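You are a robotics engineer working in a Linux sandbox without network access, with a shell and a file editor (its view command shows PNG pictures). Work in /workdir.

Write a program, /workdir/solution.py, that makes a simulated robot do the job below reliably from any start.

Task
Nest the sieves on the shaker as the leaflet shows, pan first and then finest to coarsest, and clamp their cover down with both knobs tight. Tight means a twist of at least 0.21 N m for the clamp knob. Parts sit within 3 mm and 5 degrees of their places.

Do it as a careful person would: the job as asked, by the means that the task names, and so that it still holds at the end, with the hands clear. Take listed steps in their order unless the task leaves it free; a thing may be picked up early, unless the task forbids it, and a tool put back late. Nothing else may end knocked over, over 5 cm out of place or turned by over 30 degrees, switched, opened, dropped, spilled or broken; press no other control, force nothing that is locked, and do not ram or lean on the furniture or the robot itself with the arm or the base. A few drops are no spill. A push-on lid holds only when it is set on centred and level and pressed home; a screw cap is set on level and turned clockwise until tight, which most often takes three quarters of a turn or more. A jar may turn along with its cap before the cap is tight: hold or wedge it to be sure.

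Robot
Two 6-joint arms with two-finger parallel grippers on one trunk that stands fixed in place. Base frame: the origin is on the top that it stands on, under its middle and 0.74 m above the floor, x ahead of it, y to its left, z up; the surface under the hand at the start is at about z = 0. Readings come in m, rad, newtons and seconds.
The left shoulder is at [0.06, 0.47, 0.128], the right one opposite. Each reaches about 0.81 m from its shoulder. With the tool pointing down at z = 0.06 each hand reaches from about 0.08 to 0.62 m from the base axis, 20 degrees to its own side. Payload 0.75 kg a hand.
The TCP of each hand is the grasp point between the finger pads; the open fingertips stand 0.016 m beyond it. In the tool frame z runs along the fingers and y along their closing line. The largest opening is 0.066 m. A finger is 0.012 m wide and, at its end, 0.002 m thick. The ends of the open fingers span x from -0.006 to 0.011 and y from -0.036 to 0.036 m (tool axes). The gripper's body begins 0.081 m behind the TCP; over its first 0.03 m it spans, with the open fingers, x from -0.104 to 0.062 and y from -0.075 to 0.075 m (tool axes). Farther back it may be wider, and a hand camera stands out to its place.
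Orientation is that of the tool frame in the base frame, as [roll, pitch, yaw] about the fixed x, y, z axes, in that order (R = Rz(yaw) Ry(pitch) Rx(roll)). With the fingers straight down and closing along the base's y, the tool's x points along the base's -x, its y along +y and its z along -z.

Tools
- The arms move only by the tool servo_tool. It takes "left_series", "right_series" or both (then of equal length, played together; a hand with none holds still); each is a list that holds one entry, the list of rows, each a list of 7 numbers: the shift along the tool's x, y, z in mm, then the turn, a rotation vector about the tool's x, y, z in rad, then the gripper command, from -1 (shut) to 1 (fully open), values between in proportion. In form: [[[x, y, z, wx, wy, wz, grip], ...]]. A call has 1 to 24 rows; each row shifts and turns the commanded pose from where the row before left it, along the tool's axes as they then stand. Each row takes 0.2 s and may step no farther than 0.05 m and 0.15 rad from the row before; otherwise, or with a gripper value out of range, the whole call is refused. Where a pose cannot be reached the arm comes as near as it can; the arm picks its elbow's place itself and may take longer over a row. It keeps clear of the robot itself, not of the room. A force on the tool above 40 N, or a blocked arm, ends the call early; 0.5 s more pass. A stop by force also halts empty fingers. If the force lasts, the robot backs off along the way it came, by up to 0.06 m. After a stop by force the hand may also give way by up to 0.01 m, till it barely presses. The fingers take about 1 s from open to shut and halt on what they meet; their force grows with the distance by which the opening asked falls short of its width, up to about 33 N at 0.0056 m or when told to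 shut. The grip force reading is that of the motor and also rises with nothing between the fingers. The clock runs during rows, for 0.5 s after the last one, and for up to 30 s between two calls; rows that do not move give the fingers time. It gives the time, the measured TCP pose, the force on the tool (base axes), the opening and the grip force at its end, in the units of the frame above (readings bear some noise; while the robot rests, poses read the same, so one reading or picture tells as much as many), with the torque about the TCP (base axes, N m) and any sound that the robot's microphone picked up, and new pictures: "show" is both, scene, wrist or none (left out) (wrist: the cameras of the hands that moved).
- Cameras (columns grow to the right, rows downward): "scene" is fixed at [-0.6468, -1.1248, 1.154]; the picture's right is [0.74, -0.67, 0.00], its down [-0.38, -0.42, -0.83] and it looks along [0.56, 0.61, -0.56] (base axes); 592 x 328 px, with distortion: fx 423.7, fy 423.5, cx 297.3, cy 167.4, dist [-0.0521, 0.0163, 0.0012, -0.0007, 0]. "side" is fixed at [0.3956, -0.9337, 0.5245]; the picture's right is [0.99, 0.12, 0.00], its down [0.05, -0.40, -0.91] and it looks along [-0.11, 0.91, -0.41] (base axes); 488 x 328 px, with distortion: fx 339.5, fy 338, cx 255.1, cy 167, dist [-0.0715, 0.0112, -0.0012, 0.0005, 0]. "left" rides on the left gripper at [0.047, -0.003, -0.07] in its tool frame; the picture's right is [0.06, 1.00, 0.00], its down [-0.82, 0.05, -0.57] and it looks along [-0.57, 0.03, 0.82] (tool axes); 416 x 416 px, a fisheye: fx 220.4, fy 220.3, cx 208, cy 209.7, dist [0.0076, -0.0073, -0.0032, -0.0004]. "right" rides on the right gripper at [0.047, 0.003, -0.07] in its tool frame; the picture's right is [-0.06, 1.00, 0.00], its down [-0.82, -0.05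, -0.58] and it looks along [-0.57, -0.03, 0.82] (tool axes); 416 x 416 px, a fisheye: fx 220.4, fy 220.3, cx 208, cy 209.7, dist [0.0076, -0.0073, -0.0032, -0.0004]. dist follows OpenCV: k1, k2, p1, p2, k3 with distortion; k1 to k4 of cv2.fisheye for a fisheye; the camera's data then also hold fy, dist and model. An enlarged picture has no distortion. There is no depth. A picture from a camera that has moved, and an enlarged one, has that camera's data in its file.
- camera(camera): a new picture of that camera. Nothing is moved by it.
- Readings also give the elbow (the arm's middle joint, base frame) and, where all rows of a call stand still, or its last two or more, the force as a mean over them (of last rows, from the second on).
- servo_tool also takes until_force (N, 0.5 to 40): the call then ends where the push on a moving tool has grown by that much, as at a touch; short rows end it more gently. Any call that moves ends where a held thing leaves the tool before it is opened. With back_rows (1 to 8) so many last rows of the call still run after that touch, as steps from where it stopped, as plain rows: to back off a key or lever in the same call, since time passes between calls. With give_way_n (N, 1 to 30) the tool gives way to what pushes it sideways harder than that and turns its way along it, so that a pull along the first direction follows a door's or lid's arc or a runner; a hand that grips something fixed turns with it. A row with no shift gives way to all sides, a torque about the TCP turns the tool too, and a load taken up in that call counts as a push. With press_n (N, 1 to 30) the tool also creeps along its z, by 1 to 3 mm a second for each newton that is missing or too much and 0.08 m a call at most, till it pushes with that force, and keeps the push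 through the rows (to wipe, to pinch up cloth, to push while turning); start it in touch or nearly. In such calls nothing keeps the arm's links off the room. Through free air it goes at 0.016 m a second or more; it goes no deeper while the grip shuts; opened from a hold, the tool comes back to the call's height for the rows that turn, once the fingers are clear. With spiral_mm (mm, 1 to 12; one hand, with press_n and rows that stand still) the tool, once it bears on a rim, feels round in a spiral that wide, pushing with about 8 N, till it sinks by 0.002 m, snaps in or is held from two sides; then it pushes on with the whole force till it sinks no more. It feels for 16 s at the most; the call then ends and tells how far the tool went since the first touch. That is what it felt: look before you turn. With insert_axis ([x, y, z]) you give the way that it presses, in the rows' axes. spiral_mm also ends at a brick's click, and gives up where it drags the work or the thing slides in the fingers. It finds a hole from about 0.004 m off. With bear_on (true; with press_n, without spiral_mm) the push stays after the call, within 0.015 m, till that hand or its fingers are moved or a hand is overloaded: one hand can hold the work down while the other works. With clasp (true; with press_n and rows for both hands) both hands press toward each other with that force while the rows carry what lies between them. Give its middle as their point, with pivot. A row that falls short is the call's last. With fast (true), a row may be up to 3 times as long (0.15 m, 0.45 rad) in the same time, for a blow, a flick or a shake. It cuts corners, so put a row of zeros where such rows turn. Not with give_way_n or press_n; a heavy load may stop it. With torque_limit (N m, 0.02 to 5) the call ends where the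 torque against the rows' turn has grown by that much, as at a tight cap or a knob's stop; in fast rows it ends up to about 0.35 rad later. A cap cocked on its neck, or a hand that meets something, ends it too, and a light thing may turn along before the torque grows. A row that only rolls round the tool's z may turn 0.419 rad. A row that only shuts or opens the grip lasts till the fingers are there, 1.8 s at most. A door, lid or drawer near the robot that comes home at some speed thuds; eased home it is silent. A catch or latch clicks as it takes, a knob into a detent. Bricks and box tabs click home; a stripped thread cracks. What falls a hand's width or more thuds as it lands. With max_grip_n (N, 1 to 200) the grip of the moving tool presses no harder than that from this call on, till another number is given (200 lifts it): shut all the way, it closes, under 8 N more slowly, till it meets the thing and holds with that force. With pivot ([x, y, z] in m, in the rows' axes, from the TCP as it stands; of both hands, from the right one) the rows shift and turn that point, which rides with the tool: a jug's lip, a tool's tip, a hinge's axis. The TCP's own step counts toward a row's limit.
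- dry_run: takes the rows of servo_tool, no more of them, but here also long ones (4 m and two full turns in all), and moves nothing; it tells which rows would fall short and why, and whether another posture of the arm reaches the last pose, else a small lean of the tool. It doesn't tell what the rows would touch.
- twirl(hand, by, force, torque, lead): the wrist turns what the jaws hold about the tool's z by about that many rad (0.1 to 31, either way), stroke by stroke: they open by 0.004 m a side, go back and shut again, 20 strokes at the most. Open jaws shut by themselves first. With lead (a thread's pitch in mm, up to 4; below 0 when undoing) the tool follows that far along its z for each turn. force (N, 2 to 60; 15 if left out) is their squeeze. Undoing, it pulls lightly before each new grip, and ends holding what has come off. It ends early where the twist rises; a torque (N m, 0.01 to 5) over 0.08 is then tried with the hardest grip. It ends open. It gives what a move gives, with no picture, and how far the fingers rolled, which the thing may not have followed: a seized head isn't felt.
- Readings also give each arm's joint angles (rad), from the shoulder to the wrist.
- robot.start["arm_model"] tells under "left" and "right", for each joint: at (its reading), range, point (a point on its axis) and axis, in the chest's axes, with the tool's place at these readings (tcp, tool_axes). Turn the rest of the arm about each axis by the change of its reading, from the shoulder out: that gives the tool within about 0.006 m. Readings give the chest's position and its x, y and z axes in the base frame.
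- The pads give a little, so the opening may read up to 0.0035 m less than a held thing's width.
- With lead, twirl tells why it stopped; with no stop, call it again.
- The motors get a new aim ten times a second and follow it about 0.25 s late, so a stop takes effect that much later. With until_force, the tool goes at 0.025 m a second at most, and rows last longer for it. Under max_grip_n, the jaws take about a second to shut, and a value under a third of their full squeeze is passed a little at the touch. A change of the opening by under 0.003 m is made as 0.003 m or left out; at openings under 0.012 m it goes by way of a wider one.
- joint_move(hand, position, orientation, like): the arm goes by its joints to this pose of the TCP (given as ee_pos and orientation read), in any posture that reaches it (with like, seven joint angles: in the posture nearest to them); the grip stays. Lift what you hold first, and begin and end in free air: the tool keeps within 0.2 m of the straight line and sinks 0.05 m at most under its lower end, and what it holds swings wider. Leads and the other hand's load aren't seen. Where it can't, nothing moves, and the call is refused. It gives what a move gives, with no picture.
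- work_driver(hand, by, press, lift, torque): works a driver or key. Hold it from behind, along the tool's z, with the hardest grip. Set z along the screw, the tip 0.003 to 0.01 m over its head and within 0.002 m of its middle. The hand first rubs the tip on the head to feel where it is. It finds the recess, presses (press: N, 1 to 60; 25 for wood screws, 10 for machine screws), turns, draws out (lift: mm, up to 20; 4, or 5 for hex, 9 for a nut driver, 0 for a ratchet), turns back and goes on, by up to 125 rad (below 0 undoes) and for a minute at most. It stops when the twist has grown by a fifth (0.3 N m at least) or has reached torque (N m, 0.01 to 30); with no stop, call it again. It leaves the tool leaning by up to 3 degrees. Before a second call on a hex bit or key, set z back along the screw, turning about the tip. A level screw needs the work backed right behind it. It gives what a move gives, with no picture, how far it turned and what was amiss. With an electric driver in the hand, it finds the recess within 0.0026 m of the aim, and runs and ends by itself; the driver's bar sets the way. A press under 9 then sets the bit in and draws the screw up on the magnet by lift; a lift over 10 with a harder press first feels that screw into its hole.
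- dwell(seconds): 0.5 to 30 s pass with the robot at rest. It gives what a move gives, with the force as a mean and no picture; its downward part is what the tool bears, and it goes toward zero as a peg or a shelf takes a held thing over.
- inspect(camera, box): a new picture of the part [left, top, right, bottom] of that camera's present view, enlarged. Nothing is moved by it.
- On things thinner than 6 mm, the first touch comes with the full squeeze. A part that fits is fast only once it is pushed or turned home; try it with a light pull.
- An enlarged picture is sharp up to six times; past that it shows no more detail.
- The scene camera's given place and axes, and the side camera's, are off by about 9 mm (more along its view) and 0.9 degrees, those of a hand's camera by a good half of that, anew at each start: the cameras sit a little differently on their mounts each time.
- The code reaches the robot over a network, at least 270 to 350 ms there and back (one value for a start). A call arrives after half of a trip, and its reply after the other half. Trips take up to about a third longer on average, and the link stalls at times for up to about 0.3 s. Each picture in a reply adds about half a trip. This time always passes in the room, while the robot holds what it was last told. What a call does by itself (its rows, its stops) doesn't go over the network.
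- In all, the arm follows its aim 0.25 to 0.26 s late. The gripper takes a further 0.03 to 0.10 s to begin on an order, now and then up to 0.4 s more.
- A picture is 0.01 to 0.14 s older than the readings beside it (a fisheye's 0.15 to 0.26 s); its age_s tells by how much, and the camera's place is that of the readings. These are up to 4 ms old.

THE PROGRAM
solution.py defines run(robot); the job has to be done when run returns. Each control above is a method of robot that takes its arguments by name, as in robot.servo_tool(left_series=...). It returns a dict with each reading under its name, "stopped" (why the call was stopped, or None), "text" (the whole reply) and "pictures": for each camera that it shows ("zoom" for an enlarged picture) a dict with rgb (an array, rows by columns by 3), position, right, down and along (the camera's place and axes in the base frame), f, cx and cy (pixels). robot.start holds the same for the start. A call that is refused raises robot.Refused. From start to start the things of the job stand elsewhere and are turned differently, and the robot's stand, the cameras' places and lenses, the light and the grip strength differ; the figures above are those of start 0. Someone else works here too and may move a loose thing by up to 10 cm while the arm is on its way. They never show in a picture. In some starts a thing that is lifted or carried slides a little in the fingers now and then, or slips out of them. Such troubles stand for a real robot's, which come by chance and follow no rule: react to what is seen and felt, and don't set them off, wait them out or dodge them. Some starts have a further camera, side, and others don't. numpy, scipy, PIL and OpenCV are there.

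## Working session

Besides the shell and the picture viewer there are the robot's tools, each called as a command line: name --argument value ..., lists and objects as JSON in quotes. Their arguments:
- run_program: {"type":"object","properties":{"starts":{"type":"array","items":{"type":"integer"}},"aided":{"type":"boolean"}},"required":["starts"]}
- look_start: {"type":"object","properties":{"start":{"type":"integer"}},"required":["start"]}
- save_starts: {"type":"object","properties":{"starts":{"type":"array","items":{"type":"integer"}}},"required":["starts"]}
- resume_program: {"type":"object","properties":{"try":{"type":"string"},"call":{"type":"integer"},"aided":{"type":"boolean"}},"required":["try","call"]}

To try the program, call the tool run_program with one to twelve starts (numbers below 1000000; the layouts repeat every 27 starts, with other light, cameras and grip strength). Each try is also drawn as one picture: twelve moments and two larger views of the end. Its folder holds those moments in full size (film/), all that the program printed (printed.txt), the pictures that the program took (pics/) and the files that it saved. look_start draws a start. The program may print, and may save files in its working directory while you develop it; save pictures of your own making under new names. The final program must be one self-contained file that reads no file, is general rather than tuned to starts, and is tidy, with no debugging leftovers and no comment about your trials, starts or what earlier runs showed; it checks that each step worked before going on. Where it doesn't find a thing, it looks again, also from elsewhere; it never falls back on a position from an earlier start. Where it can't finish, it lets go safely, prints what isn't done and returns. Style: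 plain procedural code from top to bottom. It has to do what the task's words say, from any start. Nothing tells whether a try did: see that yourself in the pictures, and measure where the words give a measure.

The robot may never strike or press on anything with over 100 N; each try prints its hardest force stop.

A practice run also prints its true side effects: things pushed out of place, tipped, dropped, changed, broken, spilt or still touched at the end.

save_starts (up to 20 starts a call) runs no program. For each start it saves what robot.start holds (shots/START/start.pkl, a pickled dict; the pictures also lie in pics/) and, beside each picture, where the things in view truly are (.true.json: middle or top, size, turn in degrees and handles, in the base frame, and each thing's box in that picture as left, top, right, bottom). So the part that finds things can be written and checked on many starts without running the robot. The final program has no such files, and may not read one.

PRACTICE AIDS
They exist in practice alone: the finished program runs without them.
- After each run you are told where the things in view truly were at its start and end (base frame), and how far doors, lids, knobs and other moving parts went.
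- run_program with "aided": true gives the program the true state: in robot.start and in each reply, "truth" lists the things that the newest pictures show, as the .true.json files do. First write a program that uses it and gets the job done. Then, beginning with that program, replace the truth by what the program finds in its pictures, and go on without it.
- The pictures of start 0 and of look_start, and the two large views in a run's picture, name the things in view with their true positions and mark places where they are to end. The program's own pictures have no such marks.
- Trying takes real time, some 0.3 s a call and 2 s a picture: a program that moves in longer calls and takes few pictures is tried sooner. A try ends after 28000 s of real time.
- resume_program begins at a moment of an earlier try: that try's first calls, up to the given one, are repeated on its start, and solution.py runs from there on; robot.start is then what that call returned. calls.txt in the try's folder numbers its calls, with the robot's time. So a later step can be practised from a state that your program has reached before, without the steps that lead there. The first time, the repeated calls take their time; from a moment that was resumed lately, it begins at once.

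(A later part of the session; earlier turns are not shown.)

```bash
cd /workdir && sed -n 420,900p solution.py
```

```text
            circle(radius, np.array([x, 0, 0.012]), PLAIN, (1, 0), -1, 1)
    if kind == "shaker":
        for y in (-ROD_APART, ROD_APART):
            foot = np.array([0, y, 0])
            for side in np.outer((1, -1), unit(np.cross(UP, camera - foot))):
                add(foot + side * ROD_RADIUS + np.outer(np.linspace(0.08, ROD_TOP - 0.006, 20), UP), UP, side, PLAIN)
    return np.vstack(rows)


def measure(view, place, axes, thing, window):
    """Compare a thing's outline with the edges within about window pixels of it in a view.

    Gives the outline's points, each one's pixel motion per metre, how far off the edge lies,
    how clear that edge is, and whether the point is in sight."""
    rows = outline(thing["name"], thing["R"].T @ (place - thing["p"]))
    points, to_camera = rows[:, :3] @ thing["R"].T + thing["p"], thing["R"].T @ axes
    c = (points - place) @ axes
    pixels = lens(view, c)
    motion = np.stack([(lens(view, c + step) - pixels) / 1e-5 for step in np.eye(3) * 1e-5], 2)
    tangent = unit((motion @ (rows[:, 3:6] @ to_camera)[..., None])[..., 0])
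    normal = tangent[:, ::-1] * [-1, 1]
    slope = (normal[:, None] @ motion)[:, 0]
    sign = np.where((slope * (rows[:, 6:9] @ to_camera)).sum(1) < 0, -1, 1)[:, None]
    normal, slope = normal * sign, slope * sign @ axes.T
    steps = np.arange(-np.ceil(2 * window) - 1, np.ceil(2 * window) + 1.1, 0.5)
    probes = pixels[:, None] + normal[:, None] * steps[:, None]
    F = sum(sample(view["F"], probes + tangent[:, None] * k) for k in (-1.2, 0, 1.2)) / 3
    change, mark = F[:, 2:] - F[:, :-2], rows[:, 9:]
    a, b, _ = HUE.get(thing["name"], (0, 0, 0))
    strength = np.where(mark == PLAIN, np.linalg.norm(change, axis=2),
                        np.where(mark == DARK, -change[..., 0], 1.5 * change[..., 1:] @ [a, b])).clip(0)
    before, at, after, steps = strength[:, :-2], strength[:, 1:-1], strength[:, 2:], steps[2:-2]
    merit = ((at >= before) & (at > after)) * np.sqrt(at) * np.exp(-0.5 * (steps / window) ** 2)
    best = np.arange(len(rows)), merit.argmax(1)
    before, at, after = before[best], at[best], after[best]
    off = steps[best[1]] + 0.25 * np.clip((before - after) / np.minimum(before - 2 * at + after, -1e-9), -1, 1)
    in_sight = (sample(view["open"], pixels[None])[0] > 0.99) & (c[:, 2] > 0.01) & ~screened(view, place, points)
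    return points, slope, off, at ** 2 / (at ** 2 + 0.03 ** 2) * (merit[best] > 0) * in_sight, in_sight


def shows(view, place, axes, thing):
    c = (thing["p"] + 0.02 * UP - place) @ axes
    far = np.linalg.norm(c)
    return c[2] > 0 and far < 0.6 and np.abs(lens(view, c) - view["cx"]).max() < view["cx"] + view["f"] * 0.12 / far


def window_for(view, window):
    return window if view["wide"] else max(window * view["f"] / 315, 1.2)


def weigh(view, off, clear, window):
    return clear / (1 + (off / window) ** 2) ** 2 * 0.3 * min(1, 600 / view["f"])


# How far a pose may be off its guess: each column is a likely shift and turn.
ON_TABLE = np.diag([0.02, 0.02, 1e-6, 1e-6, 1e-6, 0.3])


def calibrate(views, things, errors, windows):
    """Fit both arms' errors, and the places of things standing on the table, to the edges in the views."""
    spread = np.concatenate([ERROR_SPREAD, ERROR_SPREAD, np.tile(np.diag(ON_TABLE), len(things))])
    for window in windows:
        H = np.diag(spread ** -2.0)
        g = -H @ np.concatenate([*(errors[h] for h in HANDS), np.zeros(6 * len(things))])
        for view in views:
            x, first, wide = errors[view["hand"]], ERRORS * HANDS.index(view["hand"]), window_for(view, window)
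            place, axes = eye(view, x)
            moved = [eye(view, x + step) for step in np.eye(ERRORS) * 1e-6]
            effect = np.array([[*(p - place), *rotvec(A @ axes.T)] for p, A in moved]).T / 1e-6
            for k, thing in enumerate(things):
                if shows(view, place, axes, thing):
                    points, slope, off, clear, _ = measure(view, place, axes, thing, wide)
                    J, own = np.zeros((len(off), len(g))), 2 * ERRORS + 6 * k
                    J[:, first:first + ERRORS] = -np.hstack([slope, np.cross(points - place, slope)]) @ effect
                    J[:, own:own + 6] = np.hstack([slope, np.cross(points - thing["p"], slope)])
                    weighted = J.T * weigh(view, off, clear, wide)
                    H, g = H + weighted @ J, g + weighted @ off
        step = np.linalg.solve(H, g)
        for hand, change in zip(HANDS, step[:2 * ERRORS].reshape(2, -1)):
            errors[hand] = errors[hand] + change
        for thing, move in zip(things, step[2 * ERRORS:].reshape(-1, 6)):
            thing.update(p=thing["p"] + move[:3], R=rot(move[3:]) @ thing["R"])


def fit(views, errors, guess, windows, spread=ON_TABLE):
    """Fit one thing's pose to the views. spread tells how far shift and turn may be off the guess.

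    The result also tells how many outline points were in sight and which share of them lay on an edge."""
    thing, moved, prior = dict(guess), np.zeros(6), np.linalg.inv(spread @ spread.T)
    eyes = [(view, *eye(view, errors[view["hand"]])) for view in views]
    for window in windows:
        H, g, hits, count = prior, -prior @ moved, 0, 0
        for view, place, axes in eyes:
            if shows(view, place, axes, thing):
                wide = window_for(view, window)
                points, slope, off, clear, in_sight = measure(view, place, axes, thing, wide)
                J = np.hstack([slope, np.cross(points - thing["p"], slope)])
                weighted = J.T * weigh(view, off, clear, wide)
                H, g = H + weighted @ J, g + weighted @ off
                hits, count = hits + clear @ np.exp(-0.5 * (off / (0.7 * wide)) ** 2), count + in_sight.sum()
        step = np.linalg.solve(H, g)
        moved += step
        thing.update(p=thing["p"] + step[:3], R=rot(step[3:]) @ thing["R"], match=hits / (count + 5), count=count)
    return thing


def refit(views, errors, guess, spread, starts=18):
    """The best of several fits that begin at the guess and round it."""
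    steps = np.random.default_rng(0).normal(size=(starts, 6)) @ spread.T * (np.arange(starts) > 0)[:, None]
    tries = [fit(views[:1], errors, dict(guess, p=guess["p"] + step[:3], R=rot(step[3:]) @ guess["R"]),
                 [14, 9, 6, 4, 3, 2][k % 3:], spread) for k, step in enumerate(steps)]
    tries = sorted(tries, key=lambda t: -t["match"])[:5 if len(views) > 1 else 1]
    finals = [fit(views, errors, thing, [5, 4] * (k % 2) + [3, 2, 2, 1.7], spread) for k, thing in enumerate(tries)]
    return max(finals, key=lambda t: t["match"])


def hidden_by(view, errors, thing):
    """A copy of a view in which the part that a thing covers does not count."""
    place, axes = eye(view, errors[view["hand"]])
    points = outline(thing["name"], thing["R"].T @ (place - thing["p"]))[:, :3]
    points = np.vstack([points, points * [0.92, 0.92, 0]]) @ thing["R"].T + thing["p"]
    hull = cv2.convexHull(lens(view, (points - place) @ axes).clip(-2000, 2000).astype(np.int32))
    return dict(view, open=cv2.erode(cv2.fillConvexPoly(view["open"].copy(), hull, 0), np.ones((7, 7), np.uint8)))


def unmasked(view):
    """A copy of a view in which dark things that touch the fingers count."""
    return dict(view, open=np.pad(np.ones_like(view["open"][4:-4, 4:-4]), 4))


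def search(views, errors, name, things, region=True):
    """The best match for a thing on a region of the table, apart from the things that are known."""
    kind, views = name if name in SIEVES else kind_of(name), [dict(view, shaker=things.get("shaker")) for view in views]
    layers = [overhead(view, errors[view["hand"]], CHART_HEIGHT.get(kind, 0.019)) for view in views]
    found = []
    for spot, value in peaks(chart(layers, kind) * uncovered(things.values()) * region, 3):
        turns = {"bar": np.arange(0, np.pi, 0.1), "shaker": np.arange(-0.7, 0.71, 0.05)}.get(kind, [0])
        tries = [fit(views, errors, dict(name=name, p=spot, R=rz(a)), [2.5]) for a in turns]
        thing = fit(views, errors, max(tries, key=lambda t: t["match"]), [3, 2.5, 2, 1.5, 1.2, 1.2])
        found.append(dict(thing, likeness=value))
    return max(found, key=lambda t: t["match"] * max(t["likeness"], 0) ** 0.5)


HEAD = np.array([0, 0, 0.0145])
# The ways in which a knob comes to rest: how far it is tipped, and how high the middle of its head then is.
RESTS = [(0.0, 0.0145), (np.pi / 4, 0.016), (np.pi / 2, 0.014), (np.pi, 0.0065)]


def dark_middle(view, errors, z):
    """Where the middle of what is dark in an enlarged view lies on the level plane at height z."""
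    place, axes = eye(view, errors[view["hand"]])
    dark = np.argwhere(darkness(view["F"]) * view["open"] > 0.5)
    v, u = np.median(dark, 0) if len(dark) else (view["cy"], view["cx"])
    ray = axes @ [u - view["cx"], v - view["cy"], view["f"]]
    return place + ray * (z - place[2]) / ray[2]


def fit_resting(views, errors, name, spot):
    """The pose of the knob near a spot in these enlarged views, whichever way up it lies; in doubt, upright."""
    found, spread = [], np.diag([0.004, 0.004, 0.0005, 0.01, 0.01, 0.3])
    for tip, height in RESTS:
        middles = np.median([dark_middle(view, errors, height) for view in views], 0), np.append(spot[:2], height)
        for middle, yaw in [(middle, yaw) for middle in middles for yaw in np.arange(0, 2 * np.pi, 0.45)]:
            R, aside = rz(yaw) @ ry(-tip), rz(yaw)[:, 0] * 0.003 * (np.sin(tip) < 0.1)
            guess = dict(name="tumbled", p=middle + aside - R @ HEAD, R=R)
            found.append(dict(fit(views, errors, guess, [7, 5, 4, 3, 2, 2], spread), name=name, tip=tip))
    return max(found, key=lambda t: t["match"] - 0.04 * (t["tip"] > 0))


def uncovered(things):
    """The cells of the table that neither the robot nor one of these things stands on."""
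    free = np.linalg.norm(GRID, axis=2) > 0.07
    for shoulder in SHOULDER.values():
        free &= np.linalg.norm((GRID - shoulder)[..., :2], axis=2) > 0.13
    for thing in things:
        local = np.abs((GRID - thing["p"]) @ rz(heading(thing["R"][:, 0])))
        if thing["name"] in SLABS:
            half = (0.1, 0.022) if thing["name"] == "bar" else (0.08, 0.11)
            free &= (local[..., :2] > half).any(2)
        else:
            free &= np.hypot(local[..., 0], local[..., 1]) > (0.025 if kind_of(thing["name"]) == "knob" else 0.06)
    return free


# ---------------------------------------------------------------- keeping clear

OPEN = 0.066
PARKED = np.array([0.0, -0.4, 1.75, 0, 1.6, 0])
# Spheres that cover the hand, in mm: x, y, z in the tool frame and radius. A finger's y counts from its pad.
FINGER_EDGE = (4.5, 5, 2, 6.5), (7, 8, -9, 9), (10, 11, -24, 12.5), (14, 13, -42, 15), (10, 15, -62, 17)
FINGER = np.array([(2, 2, 11, 5.5)]
                  + [(1.5 + side * x, y, z, r) for x, y, z, r in FINGER_EDGE for side in (1, -1)]) / 1000
PALM = np.array([(x, y, -85, 18) for x in (-10, 10) for y in (-58, -35, -12, 12, 35, 58)]
                + [(50, 0, -79, 15), (-98, -9, -113, 25), (-98, 9, -113, 25), (-66, 0, -120, 26), (-14, 0, -114, 33),
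                   (0, 0, -150, 44), (0, 0, -175, 42), (0, 0, -200, 45)]) / 1000
# Those that cover the forearm: how far from the elbow, how far along the wrist's pitch axis, and radius.
ARM = np.array([(along, 0, 52) for along in (0, 45, 90, 125, 160)]
               + [(along, side, 35) for along in (200, 230, 260) for side in (-27, 27)]) / 1000
# Upright blocks that cover each thing, in mm: x, y, half length, half width, rounding, top.
BLOCKS = {"sieve": [(0, 0, 0, 0, 51, 30)], "pan": [(0, 0, 0, 0, 51, 30)], "knob": [(0, 0, 0, 0, 15, 21)],
          "cover": [(0, 0, 0, 0, 51, 9), (0, 0, 0, 0, 9, 29)], "bar": [(0, 0, 96, 18, 0, 12)],
          "shaker": [(0, 0, 80, 110, 0, 49), (0, 0, 62, 94, 0, 65), (0, 0, 0, 0, 54, 73),
                     (0, 80, 0, 0, 4, 240), (0, -80, 0, 0, 4, 240)]}


def load_spheres(name):
    """Spheres that cover a carried thing, in its own axes."""
    a = np.arange(16) * np.pi / 8
    if name == "bar":
        return np.array([(x, y, 0.006, 0.009) for x in np.linspace(-0.088, 0.088, 12) for y in (-0.01, 0.01)])
    if kind_of(name) == "knob":
        return np.array([(0, 0, 0.012, 0.015)])
    return np.stack([0.043 * np.cos(a), 0.043 * np.sin(a), 0 * a + 0.009, 0 * a + 0.009], 1)


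def body(root, q, opening, load=None):
    """Middles and radii of spheres that cover hand, load and forearm; the fingertips' come first."""
    finger = FINGER + [0, opening / 2, 0, 0]
    spheres = [np.hstack([finger, finger * [1, -1, 1, 1]]).reshape(-1, 4), PALM]
    if load:
        own = load_spheres(load["name"])
        spheres.append(np.hstack([own[:, :3] @ load["R"].T + load["p"], own[:, 3:]]))
    spheres = np.vstack(spheres)
    elbow, wrist, R = chain(root, q)
    middles = (wrist + R[..., 2] * HAND)[..., None, :] + spheres[:, :3] @ np.swapaxes(R, -1, -2)
    axes = np.stack([unit(wrist - elbow), (R @ rz(-q[..., 5]))[..., 1]], -2)
    return np.concatenate([middles, elbow[..., None, :] + ARM[:, :2] @ axes], -2), np.append(spheres[:, 3], ARM[:, 2])


def obstacles(cell, skip=(), floor=0.0):
    """The room and the things in it as blocks: x, y, heading, half length, half width, rounding, top, slant."""
    x, y, _ = cell.things["shaker"]["p"]
    table, post = (0, 0, 0, 2, 2, 0, floor, 0), (0, 0, 0, 0, 0, 0.055, 1, 0)
    walls = [(x + 0.85, 0, 0, 0.5, 2, 0, 1, 0), (0, y + 1.15, 0, 2, 0.5, 0, 1, 0)]
    mounts = [(*shoulder[:2], 0, 0, 0, 0.102, 0.26, 0) for shoulder in SHOULDER.values()]
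    blocks = [table, post, *walls, *mounts, (*cell.leaflet + [0.15, 0.25], 0, 0.15, 0.25, 0, 0.27, 0.72)]
    for name, thing in cell.things.items():
        if name not in skip:
            for dx, dy, length, width, rounding, top in np.array(BLOCKS[kind_of(name)]) / 1000:
                middle = thing["p"] + thing["R"] @ [dx, dy, 0]
                blocks.append((*middle[:2], heading(thing["R"][:, 0]), length, width, rounding, thing["p"][2] + top, 0))
    return np.array(blocks)


def distance(blocks, points):
    """Distance from each point to the nearest block, up to 0.15 m; below zero inside it."""
    px, py, pz = np.ascontiguousarray(points.reshape(-1, 3).T)
    nearest = np.full(len(px), 0.15)
    for x, y, turn, length, width, rounding, top, slant in blocks:
        reach = np.hypot(length, width) + rounding + 0.15 + slant * top
        near = np.flatnonzero((pz - top < nearest) & (np.abs(px - x) < reach) & (np.abs(py - y) < reach))
        dx, dy, above = px[near] - x - slant * pz[near], py[near] - y, pz[near] - top
        a = (np.abs(dx * np.cos(turn) + dy * np.sin(turn)) - length) / np.hypot(1, slant)
        b = np.abs(dy * np.cos(turn) - dx * np.sin(turn)) - width
        nearest[near] = np.minimum(nearest[near], outside(outside(a, b) - rounding, above))
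    return nearest.reshape(points.shape[:-1])


def outside(a, b):
    """The distance from a corner, given the distances from its two faces."""
    return np.where((a > 0) & (b > 0), np.sqrt(a * a + b * b), np.maximum(a, b))


def other(hand):
    return HANDS[1 - HANDS.index(hand)]


def root_of(cell, hand):
    return true_root(hand, cell.errors[hand])


def posture(cell, hand, p, R):
    """The true joint angles that bring the tool to a pose."""
    return inverse(root_of(cell, hand), p, R)


def joints(cell, hand):
    """The true joint angles."""
    return cell.arm[hand].q + cell.errors[hand][:6]


def tool(cell, hand):
    """The true pose of the tool."""
    return forward(root_of(cell, hand), joints(cell, hand))


def clearance(cell, hand, q, opening, load=None, grasping=None):
    """The free gap round the arm at these true joint angles; below zero also where a joint is out of range.

    On its way the arm keeps above the height of the loose things; grasping a thing, its fingertips may go low."""
    middles, radii = body(root_of(cell, hand), q, opening, load)
    if grasping:
        middles[..., :10, 2] += 0.02
    gaps = distance(obstacles(cell, [grasping], 0 if grasping else 0.03), middles) - radii
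    theirs = body(AS_READ[other(hand)], mirrored(other(hand), PARKED), OPEN)[0]
    low, high = theirs.min(0) - 0.08, theirs.max(0) + 0.08
    apart = np.maximum(low - middles, middles - high).max(-1) - radii
    in_range = slack(hand, q - cell.errors[hand][:6]) > min(0.008, slack(hand, cell.arm[hand].q) - 0.005)
    return np.where(in_range, np.minimum(gaps - cell.caution * (radii > 0.03), apart).min(-1), -1)


def between(a, b, step):
    return np.linspace(a, b, int(np.ceil(np.abs(b - a).max() / step)) + 1)


def route(cell, ends, samples, to_joints, gap, toll):
    """The cheapest chain of free straight legs from one end to the other by way of some samples, as joint angles."""
    at_ends = gap(to_joints(ends)) - 0.002
    if at_ends.min() < -0.5:
        raise Trouble("out of reach")

    def spare(states):
        """The gap beyond the one that is needed, which is smaller near a cramped end."""
        away = np.linalg.norm(states[:, None] - ends, axis=2)
        return gap(to_joints(states)) - (at_ends + 0.15 * (away - 0.02).clip(0)).min(1).clip(None, 0.015)

    nodes = [ends, samples[spare(samples) > 0.01][:250]]
    for end in ends[at_ends < 0.015]:
        near = end + cell.random.normal(size=(400, len(end))) * cell.random.uniform(0.015, 0.06, (400, 1))
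        nodes.append(near[spare(near) > 0.004][:40])
    nodes = np.vstack(nodes)
    cost = np.linalg.norm(nodes[:, None] - nodes, axis=2) * (toll(nodes)[:, None] + toll(nodes)) + 0.03
    legs = {}
    for _ in range(1500):
        total, previous = dijkstra(cost, indices=1, return_predecessors=True)
        if not np.isfinite(total[0]):
            break
        order = [0]
        while order[-1] != 1:
            order.append(previous[order[-1]])
        pairs = list(zip(order, order[1:]))
        for i, j in sorted(set(pairs) - set(legs), key=min):
            states = between(nodes[i], nodes[j], 0.006)
            legs[i, j] = to_joints(states)
            if (spare(states) < 0).any() or np.abs(np.diff(legs[i, j], axis=0)).max(initial=0) > 0.15:
                cost[i, j] = cost[j, i] = np.inf
                break
        else:
            return [legs[pair] for pair in pairs]
    raise Trouble("no free path")


JOINT_REACH = np.array([0.5, 0.5, 0.4, 0.2, 0.2, 0.12])


def moving_gap(cell, hand, q):
    """The free gap round the arm on its way, with its load or with open fingers."""
    arm = cell.arm[hand]
    return clearance(cell, hand, q, arm.width if arm.load else OPEN, arm.load)


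def free_route(cell, hand, goal):
    """A path by the joints to these true angles."""
    ends = np.array([joints(cell, hand), goal])
    samples = ends[0] + cell.random.random((900, 1)) * (ends[1] - ends[0])
    samples += cell.random.normal(size=(900, 6)) * [0.3, 0.25, 0.3, 0.4, 0.35, 0.4] + [0, -0.15, 0, 0, 0, 0]
    return route(cell, ends * JOINT_REACH, samples * JOINT_REACH, lambda s: s / JOINT_REACH,
                 lambda q: moving_gap(cell, hand, q), lambda s: np.ones(len(s)))


def level_route(cell, hand, p, R):
    """A low path on which the load stays level, to this tool pose."""
    here, turned = tool(cell, hand)
    change = posture(cell, hand, p, R) - joints(cell, hand)
    turn = change[0] - change[5] + wrap(heading(R[:, 1]) - heading(turned[:, 1]) - change[0] + change[5])
    ends = np.array([[*here, 0], [*p, 0.1 * turn]])
    samples = ends[0] + cell.random.random((1500, 1)) * (ends[1] - ends[0])
    samples += cell.random.normal(size=(1500, 4)) * [0.09, 0.09, 0.06, 0.04]
    return route(cell, ends, samples, lambda s: posture(cell, hand, s[:, :3], rz(s[:, 3] / 0.1 - turn) @ R),
                 lambda q: moving_gap(cell, hand, q), lambda s: 0.3 + 6 * s[:, 2].clip(0))


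# ---------------------------------------------------------------- moving

def note(cell, reply):
    """Keep the readings of a reply."""
    for hand, arm in cell.arm.items():
        if hand + "_joint angles" in reply:
            arm.q = inverse(AS_READ[hand], *read_pose(reply, hand))
            arm.width = reply[hand + "_gripper_width"]
            arm.force, arm.torque = np.array(reply[hand + "_force"]), np.array(reply[hand + "_wrist_torque"])
    return reply


def friction(q):
    """By how much each joint's aim must lead it: a share for its weight, and one toward the way it moves."""
    weight = 0.021 * np.sin(q[1] + BEND) + 0.01 * np.sin(q[1] + q[2])
    return (np.array([0, -weight, -0.0095, 0, -0.003, 0]),
            np.array([0.004, 0.0065 + 0.28 * abs(weight), 0.0095, 0.004, 0.004, 0.005]))


def shorten(hand, first, aims):
    """Split the steps between aims that would be too long for one row."""
    out = []
    for a, b in zip([first, *aims], aims):
        (p0, R0), (p1, R1) = forward(AS_READ[hand], a), forward(AS_READ[hand], b)
        count = int(max(np.linalg.norm(p1 - p0) / 0.046, np.linalg.norm(rotvec(R1 @ R0.T)) / 0.138)) + 1
        out.extend(np.linspace(a, b, count + 1)[1:])
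    return out


def send(cell, hand, aims, strict=True, **options):
    """Run the arm through these aims, given as joint readings. Tells whether it ran them all.

    A new opening of the fingers gets a row of its own first. If strict, a stop is trouble."""
    arm, rows = cell.arm[hand], []
    aims = [arm.aim] * (arm.opening != arm.sent) + shorten(hand, arm.aim, aims)
    p0, R0 = forward(AS_READ[hand], arm.aim)
    for p, R in zip(*forward(AS_READ[hand], np.array(aims))):
        # Shifts count in tenths of a millimetre; what is rounded off is owed to the next row that moves.
        arm.owed = arm.owed + 1000 * (p - p0)
        shift = (R0.T @ arm.owed).round(1) * (np.linalg.norm(p - p0) > 1e-6)
        rows.append([*shift.tolist(), *rotvec(R0.T @ R).tolist(), 2 * arm.opening / OPEN - 1])
        arm.owed, p0, R0 = arm.owed - R0 @ shift, p, R
    arm.sent = arm.opening
    for first in range(0, len(rows), 24):
        reply = note(cell, cell.robot.servo_tool(**{hand + "_series": [rows[first:first + 24]]}, **options))
        remarks = [key for key in reply if "out of reach" in key or "leant on" in key]
        if any("leant on" in remark for remark in remarks):
            cell.caution = min(cell.caution + 0.005, 0.02)
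        if reply["stopped"] or remarks:
            arm.aim, arm.lost = arm.q, True
            if strict:
                raise Trouble(f"the {hand} arm fell short: {reply['stopped'] or remarks[0]}")
            return False
    arm.aim = aims[-1]
    return True


def jump(cell, hand, q):
    """Go by the joints to these readings, which also makes the aim known again."""
    arm, (p, R) = cell.arm[hand], forward(AS_READ[hand], q)
    arm.side = np.sign(q - arm.q) * (np.abs(q - arm.q) > 0.04)
    orientation = Rotation.from_matrix(R).as_euler("xyz")
    note(cell, cell.robot.joint_move(hand=hand, position=p.tolist(), orientation=orientation.tolist()))
    arm.aim, arm.lost = q, False


def relax(cell, hand):
    """Aim the arm at where it is."""
    jump(cell, hand, cell.arm[hand].q + friction(cell.arm[hand].q)[0])


def follow(cell, hand, legs, step=0.028, trim=0.0, **options):
    """Follow legs of true joint angles in rows of this length, leading each joint by its friction.

    Up to trim of the error that the joints now show is made up for as well."""
    arm, aims = cell.arm[hand], []
    if arm.lost:
        relax(cell, hand)
        trim = 0.0
    last, (lead, drag) = arm.q, friction(arm.q)
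    bias = (arm.aim - arm.q - lead - drag * arm.side).clip(-trim, trim)
    for leg in legs:
        p, R = forward(AS_READ[hand], leg)
        turned = Rotation.from_matrix(R[1:] @ np.swapaxes(R[:-1], 1, 2)).magnitude() if len(leg) > 1 else []
        rows = np.cumsum([0, *np.maximum(np.linalg.norm(np.diff(p, axis=0), axis=1), np.multiply(turned, 0.28)) / step])
        for at in np.linspace(0, rows[-1], max(int(np.ceil(rows[-1])), 1) + 1)[1:]:
            q = np.array([np.interp(at, rows, column) for column in leg.T]) - cell.errors[hand][:6]
            moves = np.abs(q - last) > 0.002
            arm.side, last = np.where(moves, np.sign(q - last), arm.side), np.where(moves, q, last)
            lead, drag = friction(q)
            aims.append(q + lead + drag * arm.side + bias)
    return send(cell, hand, aims, **options)


def line(cell, hand, p, R, step=0.015, trim=0.015):
    """Move the tool straight to a pose."""
    p0, R0 = tool(cell, hand)
    share = np.linspace(0, 1, 25)[:, None]
    turns = Rotation.from_rotvec(share * rotvec(R @ R0.T)).as_matrix()
    leg = posture(cell, hand, p0 + share * (p - p0), turns @ R0)
    if slack(hand, leg[-1] - cell.errors[hand][:6]) < -0.008:
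        raise Trouble("out of reach")
    follow(cell, hand, [leg], step, trim)


def rise(cell, hand, height, step=0.008):
    """Move the tool straight up, as far as the arm's reach allows."""
    p, R = tool(cell, hand)
    tops = p + np.linspace(0, height, 11)[:, None] * UP
```

```bash
cd /workdir && sed -n 900,1380p solution.py
```

```text
    tops = p + np.linspace(0, height, 11)[:, None] * UP
    within = slack(hand, posture(cell, hand, tops, R) - cell.errors[hand][:6]) > 0
    if within.any():
        line(cell, hand, tops[within][-1], R, step, 0.0)


def settle(cell, hand, p, R, points, within, height=0.002, angle=0.025, tries=6):
    """Work off the last error of the tool's pose, with the small joints where they can do it.

    within bounds the level error of these points of the tool frame, height their mean height and angle the turn."""
    arm, goal = cell.arm[hand], p + points @ R.T

    def miss(q):
        at, turned = forward(root_of(cell, hand), q)
        off = goal - at - points @ turned.T
        return np.concatenate([off[:, :2].ravel() / within / len(off) ** 0.5, [off[:, 2].mean() / height],
                               rotvec(R @ turned.T) / angle])

    def size(error):
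        return max(np.linalg.norm(error[:-4]), abs(error[-4]), np.linalg.norm(error[-3:]))

    for _ in range(tries):
        q = joints(cell, hand)
        error = miss(q)
        if size(error) < 1:
            return
        J = np.stack([error - miss(q + step) for step in np.eye(6) * 1e-6], 1) / 1e-6
        for used in ([3, 4, 5], [2, 3, 4, 5], [0, 3, 4, 5], [0, 2, 3, 4, 5], [1, 2, 3, 4, 5], [0, 1, 2, 3, 4, 5]):
            change = np.zeros(6)
            change[used] = np.linalg.solve(J[:, used].T @ J[:, used] + 300 * np.eye(len(used)), J[:, used].T @ error)
            if size(error - J @ change) < 0.8:
                break
        side = np.where(np.abs(change) > 0.001, np.sign(change), arm.side)
        aim = arm.aim + 0.8 * change.clip(-0.03, 0.03) * (side * change > 0) + 0.6 * friction(q)[1] * (side - arm.side)
        arm.side = side
        send(cell, hand, [aim] * 3)


def set_opening(cell, hand, opening):
    arm = cell.arm[hand]
    arm.opening = opening
    send(cell, hand, [arm.aim], strict=False)


def travel(cell, hand, goal):
    """Take the empty hand to these true joint angles. Only one arm is out at a time."""
    park(cell, other(hand))
    arm = cell.arm[hand]
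    arm.parked = False
    follow(cell, hand, free_route(cell, hand, goal))


def park(cell, hand):
    arm = cell.arm[hand]
    if not arm.parked:
        follow(cell, hand, free_route(cell, hand, mirrored(hand, PARKED)))
        arm.parked = True


# ---------------------------------------------------------------- looking

def snapshot(cell, hand):
    """A picture from a hand's camera, once the arm has come to rest."""
    note(cell, cell.robot.dwell(seconds=0.5))
    view = make_view(hand, cell.mount[hand], cell.robot.camera(camera=hand)["pictures"][hand])
    return develop(view, cell.tint[hand]) if hand in cell.tint else view


def close_up(cell, view, point, radius):
    """An enlarged picture of a point that the present wide view shows."""
    place, axes = eye(view, cell.errors[view["hand"]])
    half = int(np.clip(view["f"] * radius / np.linalg.norm(point - place), 35, 150))
    u, v = np.clip(lens(view, (point - place) @ axes), half + 1, len(view["rgb"]) - half - 2).astype(int).tolist()
    picture = cell.robot.inspect(camera=view["hand"], box=[u - half, v - half, u + half, v + half])["pictures"]["zoom"]
    return develop(make_view(view["hand"], view["mount"], picture), cell.tint[view["hand"]])


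def viewpoints(cell, hand, point, count, far, low, skip=()):
    """Well spread, free postures from which a hand's camera sees a point: up to that far, from above that angle."""
    (offset, _), random, drawn = cell.mount[hand], cell.random.uniform, 3000
    toward = leaning(random(-np.pi, np.pi, drawn), np.pi / 2 - random(low, low + 1.1, drawn).clip(None, 1.5))
    places = point - toward[..., 2] * random(far - 0.09, far, (drawn, 1))
    R = toward @ rz(random(-1.2, 1.2, drawn)) @ ry(random(-0.05, 0.25, drawn))
    q = posture(cell, hand, places - R @ offset, R)
    usable = (slack(hand, q) > 0.15) & (q[:, 2] > 0.9)
    q, places = q[usable], places[usable]
    rays = places[:, None] + (point - places)[:, None] * np.linspace(0, 0.85, 20)[:, None]
    usable = (clearance(cell, hand, q, OPEN) > 0.03) & (distance(obstacles(cell, skip), rays).min(1) > 0.003)
    q, marks = q[usable], np.hstack([places, 0.06 * q])[usable]
    chosen = [np.linalg.norm(q - joints(cell, hand), axis=1).argmin()] if len(q) and count else []
    while 0 < len(chosen) < count:
        chosen.append(np.linalg.norm(marks[:, None] - marks[chosen], axis=2).min(1).argmax())
    return q[chosen]


SURVEY = np.array([[-0.29, -0.44, 2.17, 0.57, 1.36, -1.02], [0.55, -0.06, 1.32, -0.28, 2.02, -1.19],
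                   [0.68, 0.23, 1.02, 0.26, 1.47, -0.8], [1.19, -0.29, 1.7, -0.13, 1.95, 0.07],
                   [1.0, 0.0, 1.24, 0.35, 1.68, 1.17], [1.01, -0.27, 1.74, 0.27, 1.73, 1.33],
                   [0.59, -0.26, 1.63, 0.37, 1.88, 0.66], [0.3, 0.21, 0.97, 0.31, 2.08, 0.83]])
KNOBS = ("knob 1", "knob 2")
LOOSE = ("bar",) + SIEVES + ("cover", "pan") + KNOBS
LEAST_LIKENESS = {"bar": 0.45, "sieve": 0.07, "cover": 0.3, "pan": 0.45, "knob": 0.6, "shaker": 0.45}
SEEN = 0.42
NEARLY_THERE = np.diag([0.004, 0.004, 0.001, 0.005, 0.005, 0.03])
UNSURE = np.diag([0.003, 0.003, 0.003, 0.07, 0.07, 0.03])


def convincing(thing):
    kind = kind_of(thing["name"])
    return thing["match"] > (0.5 if kind == "knob" else 0.43) and thing["likeness"] > LEAST_LIKENESS[kind]


def find_leaflet(views, errors, things):
    """The near right corner of the leaflet's foot: the paper is the largest patch that is bluer than the table."""
    blue = blend([overhead(v, errors[v["hand"]], 0.005) for v in views], lambda F: F[..., 2])
    beyond = GRID - things["shaker"]["p"]
    paper = (blue > 0.07) & uncovered(things.values()) & (beyond[..., 0] > 0) & (np.abs(beyond[..., 1] - 0.3) < 0.3)
    paper = cv2.morphologyEx(paper.astype(np.uint8), cv2.MORPH_OPEN, np.ones((5, 5), np.uint8))
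    labels = cv2.connectedComponents(paper)[1]
    patch = GRID[labels == np.bincount(labels.ravel(), minlength=2)[1:].argmax() + 1]
    if len(patch) < 500:
        raise Trouble("the leaflet was not found")
    x = np.percentile(patch[:, 0], 0.5)
    return np.array([x, patch[patch[:, 0] < x + 0.06, 1].min()]) - 0.005


def survey(cell):
    """Look the table over with both hands; find the things and the arms' errors. A second look is from other angles."""
    views, sway = [], np.array([0.1, 0, 0, 0.12, 0, 0.3]) * bool(cell.things)
    cell.things, cell.missing = {}, {}
    for hand in HANDS:
        taken = []
        for q in SURVEY + cell.random.uniform(-sway, sway, SURVEY.shape):
            jump(cell, hand, mirrored(hand, q))
            taken.append(snapshot(cell, hand))
        jump(cell, hand, mirrored(hand, PARKED))
        cell.tint[hand] = table_tint(taken)
        views += [develop(view, cell.tint[hand]) for view in taken]
    cell.errors = rough_errors(views)
    for names, windows in ((LOOSE[:6], [4, 3, 2, 1.5]), (("shaker",) + LOOSE[6:], [2, 1.5, 1.2, 1])):
        for name in names:
            cell.things[name] = search(views, cell.errors, name, cell.things)
        calibrate(views, list(cell.things.values()), cell.errors, windows)
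    if not convincing(cell.things["shaker"]):
        raise Trouble("the shaker was not found")
    cell.leaflet = find_leaflet(views, cell.errors, cell.things)
    return views


def study_shaker(cell, views):
    """Look closely at the shaker from several sides, to know it and the arms' errors best where it counts."""
    shaker = cell.things["shaker"]
    for hand in HANDS:
        for q in viewpoints(cell, hand, shaker["p"] + 0.13 * UP, 3, 0.26, 0.1, ["shaker"]):
            travel(cell, hand, q)
            view = snapshot(cell, hand)
            views += [view, close_up(cell, view, shaker["p"] + 0.07 * UP, 0.065)]
    calibrate(views, list(cell.things.values()), cell.errors, [2, 1.5, 1.2, 1, 1, 1])
    for name in LOOSE:
        thing = fit([dict(view, shaker=shaker) for view in views], cell.errors, cell.things[name], [1.2])
        if not convincing(thing):
            forget(cell, name)


def forget(cell, name):
    """Note that a thing is no longer where it was thought to be."""
    cell.missing[name] = cell.things.pop(name)


def near_views(cell, name, point, count):
    """Views of a thing at this point from several sides, one by one, while the hand is still there."""
    for hand in sorted(HANDS, key=lambda h: cell.arm[h].parked):
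        postures = viewpoints(cell, hand, point + 0.01 * UP, count, 0.22, 0.5, [name])
        count -= len(postures)
        for q in postures:
            travel(cell, hand, q)
            yield snapshot(cell, hand)


def look_round(cell, name, guess):
    """Measure a thing that is near this pose, from two sides. Gives None if it is not seen there."""
    views = list(near_views(cell, name, guess["p"], 2))
    seen = refit(views, cell.errors, guess, 2.5 * UNSURE, 60) if views else dict(guess, match=0)
    return seen if seen["match"] > SEEN else None


def look_at_knob(cell, name, spot):
    """See which way up a knob at this spot lies. Gives None if that is not clear."""
    views = [close_up(cell, view, spot + 0.012 * UP, 0.03) for view in near_views(cell, name, spot, 4)]
    if not views:
        return None
    seen = fit_resting([dict(view, shaker=cell.things["shaker"]) for view in views], cell.errors, name, spot)
    if seen["match"] < 0.48:
        return None
    return seen if seen["tip"] else dict(seen, p=seen["p"] * [1, 1, 0], R=np.eye(3))


def look_on_table(cell, name, spot):
    """Find a thing on the table: first round a spot, then everywhere. Gives None if it is not found."""
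    hands, views = sorted(HANDS, key=lambda hand: np.linalg.norm(spot - SHOULDER[hand])), []
    rounds = [(hand, viewpoints(cell, hand, spot + 0.02 * UP, 2, 0.33, 0.7), 0.17) for hand in hands]
    for hand in hands:
        postures = mirrored(hand, SURVEY)
        rounds.append((hand, postures[clearance(cell, hand, postures, OPEN) > 0.02], 1))
    region = distance(obstacles(cell)[1:], GRID) > 0
    for hand, postures, radius in rounds:
        for q in postures:
            travel(cell, hand, q)
            views.append(snapshot(cell, hand))
        if len(postures):
            within = np.linalg.norm(GRID - spot, axis=2) < radius
            thing = search(views, cell.errors, name, cell.things, region & within)
            seen = thing if convincing(thing) else None
            if name in KNOBS and thing["likeness"] > 0.35:
                seen = look_at_knob(cell, name, thing["p"]) or seen
                region &= np.linalg.norm(GRID - thing["p"], axis=2) > 0.02
            elif not seen and thing["likeness"] > LEAST_LIKENESS[kind_of(name)] and thing["match"] > 0.2:
                seen = look_round(cell, name, thing)
            if seen:
                return seen
    return None


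def find_missing(cell):
    """Look again for each thing whose place is not known, also up on the shaker if it was last there."""
    for name, last in list(cell.missing.items()):
        thing = None
        if np.linalg.norm((last["p"] - cell.things["shaker"]["p"])[:2]) < 0.1 and last["p"][2] > 0.05:
            thing = look_round(cell, name, last)
        thing = thing or look_on_table(cell, name, last["p"] * [1, 1, 0])
        if not thing:
            raise Trouble(f"the {name} was not found")
        cell.things[name] = {**thing, "found anew": True}
        del cell.missing[name]
# ---------------------------------------------------------------- picking and carrying

PAD = np.array([0.0025, 0, 0.009])
# Where the pads meet each thing, in its own axes, and how wide the fingers are opened for it.
RIM_GRIPS = [(0, 0.0487, 0.0235), (0, -0.0487, 0.0235)], 0.026
GRIPS = {"sieve": RIM_GRIPS, "pan": RIM_GRIPS, "cover": ([(0, 0, 0.021)], 0.04), "knob": ([(0, 0, 0.0145)], 0.044),
         "bar": ([(x, 0, 0.011) for x in (-0.07, -0.05, -0.03, 0, 0.03, 0.05, 0.07)], 0.049)}
TILTS = np.radians(np.arange(-45, 51, 5))
EMPTY = 0.0005


def compose(a, b):
    """The pose b, given in the frame a, as seen from outside. Each may be one pose or many."""
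    return a[0] + (a[1] @ b[0][..., None])[..., 0], a[1] @ b[1]


def invert(a):
    return -a[1].T @ a[0], a[1].T


def pose(thing):
    return thing["p"], thing["R"]


def holds(name):
    """Ways to hold a thing: poses of the tool in its axes, how well each is liked, and which are steady.

    The others, the bar by an end or a knob askew, only serve to get a thing out of a cramped place."""
    ways = [(*point, tilt, 0) for point in GRIPS[kind_of(name)][0] for tilt in TILTS]
    if name in KNOBS:
        ways += [(0, 0, 0.0145 + 0.009 * abs(roll), tilt, roll)
                 for roll in (-0.4, -0.22, 0.22, 0.4) for tilt in TILTS[7:18]]
    points, tilts, rolls = np.array(ways)[:, :3], *np.array(ways)[:, 3:].T
    R = Rotation.from_rotvec(np.outer(rolls, [1, 0, 0])).as_matrix() @ leaning(0 * tilts, tilts)
    liking = (1 - 0.45 * np.abs(tilts - 0.45) - 3 * (tilts - 0.72).clip(0)) * (1 - 150 * points[:, 0] ** 2 - abs(rolls))
    return (points - R @ PAD, R), liking, (np.abs(points[:, 0]) < 0.04) & (rolls == 0)


def turned_holds(name, hold):
    """A hold, or many, in all the turns about the thing's upright axis that come to the same."""
    turns = rz(np.radians(np.arange(0, 360, {"bar": 180, "knob": 5}.get(kind_of(name), 10))))
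    return compose((np.zeros(3), turns), (hold[0][..., None, :], hold[1][..., None, :, :]))


def ease(cell, hand, name, p, R, height):
    """How roomy and how well within reach these tool poses are, also when raised; zero where they won't do."""
    merit = np.full(p.shape[:-1], 0.03)
    for lifted, opening in ((height, OPEN), (0, GRIPS[kind_of(name)][1])):
        q = posture(cell, hand, p + lifted * UP, R)
        merit = np.minimum(merit, 0.1 * slack(hand, q - cell.errors[hand][:6]) - 0.0015)
        live = merit > 0
        gap = clearance(cell, hand, q[live], opening, grasping=name)
        merit[live] = np.minimum(merit[live], np.maximum(gap - 0.002, 0.2 * (gap + 0.004)))
    return merit.clip(0) * (1 - 0.1 * (np.abs(q[..., 5]) - 1.2).clip(0) - 0.7 * (1.1 - q[..., 2]).clip(0, 1))


def hover(name, p):
    """How far a thing at this place is lifted to be clear of what is round it."""
    return 0.056 if name == "bar" and p[2] > 0.05 else 0.04


def access(cell, name, place):
    """The ease of each hold on a thing at this pose, by hand, hold and turn.

    A bar that is wedged aslant on a rod comes free only if it is lifted by its low end."""
    ways, liking, steady = holds(name)
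    p, R = compose(place, turned_holds(name, ways))
    allowed = steady[:, None] | (place[0][2] < 0.05)
    if name == "bar" and place[0][2] > 0.05 and abs(place[1][2, 0]) > 0.09:
        allowed = (p + R @ PAD - place[0]) @ place[1][:, 0] * np.sign(place[1][2, 0]) < -0.04
    return np.array([ease(cell, hand, name, p, R, hover(name, place[0])) for hand in HANDS]) * liking[:, None] * allowed


def link(a, b):
    """For each hand and hold, how well it serves at two places with this access."""
    a, b = a.max(2), b.max(2)
    return np.minimum(a, b) * (1 + 10 * (a + b))


def free_spots(cell, name, count):
    """Poses on the open table, within the arms' reach, where a thing can be set down."""
    y = cell.things["shaker"]["p"][1]
    spots = cell.random.uniform([0.12, max(y - 0.51, -0.5), 0.004], [0.55, min(y + 0.51, 0.5), 0.004], (1500, 3))
    size = {"bar": 0.1, "knob": 0.03}.get(kind_of(name), 0.055)
    room = distance(obstacles(cell, [name])[1:], spots) - size
    spots = spots[room > min(0.04, np.percentile(room, 90))][:count] * [1, 1, 0]
    return [(spot, rz(cell.random.uniform(0, np.pi))) for spot in spots]


def plan(cell, name, goal):
    """The hand and hold with which to take a thing, and a stop on the table if no hold serves well all the way."""
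    here, there = access(cell, name, pose(cell.things[name])), access(cell, name, goal)
    merits, stop = link(here, there), None
    best = 1.7 * merits.max()
    if merits.max() < 0.012:
        for spot in free_spots(cell, name, 60 if name == "bar" else 25):
            midway = access(cell, name, spot)
            first, second = link(here, midway), link(midway, there).max()
            merit = min(first.max(), second) + 0.01 * second
            if merit > best and second > 1.7 * link(here, there).max():
                best, merits, stop = merit, first, spot
    if merits.max() <= 0:
        forget(cell, name)
        raise Trouble(f"the {name} is out of reach")
    k, way = np.unravel_index(merits.argmax(), merits.shape)
    p, R = turned_holds(name, holds(name)[0])
    turn = here[k, way].argmax()
    return HANDS[k], (p[way, turn], R[way, turn]), stop


def in_the_way(cell, name):
    """The loose thing, if any, that keeps the hands from this one."""
    thing = cell.things[name]
    best, culprit = 2 * access(cell, name, pose(thing)).max() + 0.002, None
    if best > 0.01:
        return None
    for near in list(cell.things.values()):
        loose = near["name"] not in (name, "shaker") and near["p"][2] < 0.02
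        if loose and np.linalg.norm(near["p"] - thing["p"]) < 0.25:
            del cell.things[near["name"]]
            merit = access(cell, name, pose(thing)).max()
            cell.things[near["name"]] = near
            if merit > best and access(cell, near["name"], pose(near)).max() > 0:
                best, culprit = merit, near["name"]
    return culprit


def move_aside(cell, name, away_from):
    """Set a thing down in the open, where it is easy to take again."""
    here = access(cell, name, pose(cell.things[name]))
    spots = [spot for spot in free_spots(cell, name, 30) if np.linalg.norm(spot[0] - away_from) > 0.22]
    if not spots:
        raise Trouble(f"there is no room for the {name}")
    easy = [access(cell, name, spot) for spot in spots]
    goal = spots[np.argmax([link(here, there).max() * there.max((1, 2)).sum() for there in easy])]
    hand, hold, stop = plan(cell, name, goal)
    pick(cell, hand, name, hold)
    set_down(cell, hand, stop or goal)


def check_place(cell, hand, name):
    """Measure where a thing stands, from the hand above it.

    The bar has to match better, since its long sides fit even if it was moved along them."""
    view, thing = snapshot(cell, hand), cell.things[name]
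    seen = refit([view], cell.errors, thing, UNSURE if thing["p"][2] > 0.003 or lean(thing) > 0.03 else NEARLY_THERE)
    if seen["match"] < (0.65 if name == "bar" and not thing.get("found anew") else SEEN):
        forget(cell, name)
        raise Trouble(f"the {name} is not where it was")
    cell.things[name] = seen


def load_pose(cell, hand):
    """The load as a thing in the room."""
    load = cell.arm[hand].load
    p, R = compose(tool(cell, hand), pose(load))
    return dict(load, p=p, R=R)


def in_fingers(cell, hand, slide, swing):
    """How far the load may be off its guess if it can slide between the pads and swing about them."""
    p, R = tool(cell, hand)
    lever = load_pose(cell, hand)["p"] - p - R @ PAD
    turns = R * [0.025, swing, 0.025]
    return np.block([[R * [slide, 0.0012, slide], np.cross(turns.T, lever).T], [np.zeros((3, 3)), turns]])


def measure_load(cell, hand, strict=True):
    """Measure how the load sits in the fingers. Gives the view. If strict, it must be seen as well as felt."""
    arm, view = cell.arm[hand], snapshot(cell, hand)
    guess, views = load_pose(cell, hand), [view]
    if guess["name"] in KNOBS:
        views = [unmasked(view), unmasked(dict(close_up(cell, view, guess["p"] + 0.012 * UP, 0.024), q=view["q"]))]
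    seen = refit(views, cell.errors, guess, in_fingers(cell, hand, 0.0025, 0.06))
    if seen["match"] < 0.7:
        slid = refit(views, cell.errors, guess, in_fingers(cell, hand, 0.007, 0.25), 60)
        seen = slid if slid["match"] > seen["match"] + 0.05 else seen
    if arm.width < EMPTY or (strict and seen["match"] < SEEN):
        raise Trouble(f"the {guess['name']} is not in the fingers as it should be")
    if seen["match"] >= SEEN:
        p, R = compose(invert(tool(cell, hand)), pose(seen))
        arm.load = dict(name=seen["name"], p=p, R=R)
    return view


def pick(cell, hand, name, hold, look=True):
    arm = cell.arm[hand]
    p, R = compose(pose(cell.things[name]), hold)
    arm.opening = OPEN
    travel(cell, hand, posture(cell, hand, p + 0.04 * UP, R))
    if look:
        check_place(cell, hand, name)
    p, R = compose(pose(cell.things[name]), hold)
    arm.opening = GRIPS[kind_of(name)][1]
    line(cell, hand, p + 0.022 * UP, R, 0.01)
    settle(cell, hand, p + 0.022 * UP, R, PAD[None], 0.002, 0.003)
    line(cell, hand, p, R, 0.006)
    settle(cell, hand, p, R, PAD[None], 0.0015, 0.0015, tries=4)
    set_opening(cell, hand, 0)
    thing = cell.things.pop(name)
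    p, R = compose(invert(tool(cell, hand)), pose(thing))
    arm.load = dict(name=name, p=p, R=R)
    rise(cell, hand, hover(name, thing["p"]))
    if look:
        measure_load(cell, hand)


def holding_at(cell, hand, p, R):
    """The tool pose that brings the load to this pose."""
    return compose((p, R), invert(pose(cell.arm[hand].load)))


def carry(cell, hand, goal, height):
    """Carry the load to this height above a pose, or a turn of it that comes to the same. Gives the pose taken.

    A level load stays level on the way unless there is no such path."""
    load = cell.arm[hand].load
    p, R = compose(goal, turned_holds(load["name"], invert(pose(load))))
    merits = ease(cell, hand, load["name"], p, R, height)
    merits *= 1 - 0.03 * np.abs(posture(cell, hand, p, R) - joints(cell, hand)).sum(1)
    best = np.argsort(-merits)[:min(3, (merits > 0).sum())]
    for level, k in [(level, k) for level in (load_pose(cell, hand)["R"][2, 2] > 0.9, False) for k in best]:
        above = p[k] + height * UP, R[k]
        try:
            legs = level_route(cell, hand, *above) if level else free_route(cell, hand, posture(cell, hand, *above))
        except Trouble:
            continue
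        follow(cell, hand, legs, 0.02)
        return compose((p[k], R[k]), pose(load))
    raise Trouble(f"the {load['name']} cannot be set there as it is held")


def lower_to(cell, hand, p, R, step, within=None, **bounds):
    """Bring the load straight to a pose, to within so much if that is given."""
    line(cell, hand, *holding_at(cell, hand, p, R), step)
    if within:
        load = cell.arm[hand].load
        ends = np.outer((1, -1), load["R"][:, 0]) * (ROD_APART if load["name"] == "bar" else 0)
        settle(cell, hand, *holding_at(cell, hand, p, R), load["p"] + ends, within, **bounds)


def release(cell, hand):
    """Let go of the load where it is, and lift the fingers clear."""
    arm, thing = cell.arm[hand], load_pose(cell, hand)
    arm.load, cell.things[thing["name"]] = None, thing
    set_opening(cell, hand, GRIPS[kind_of(thing["name"])][1])
    rise(cell, hand, 0.038)
```

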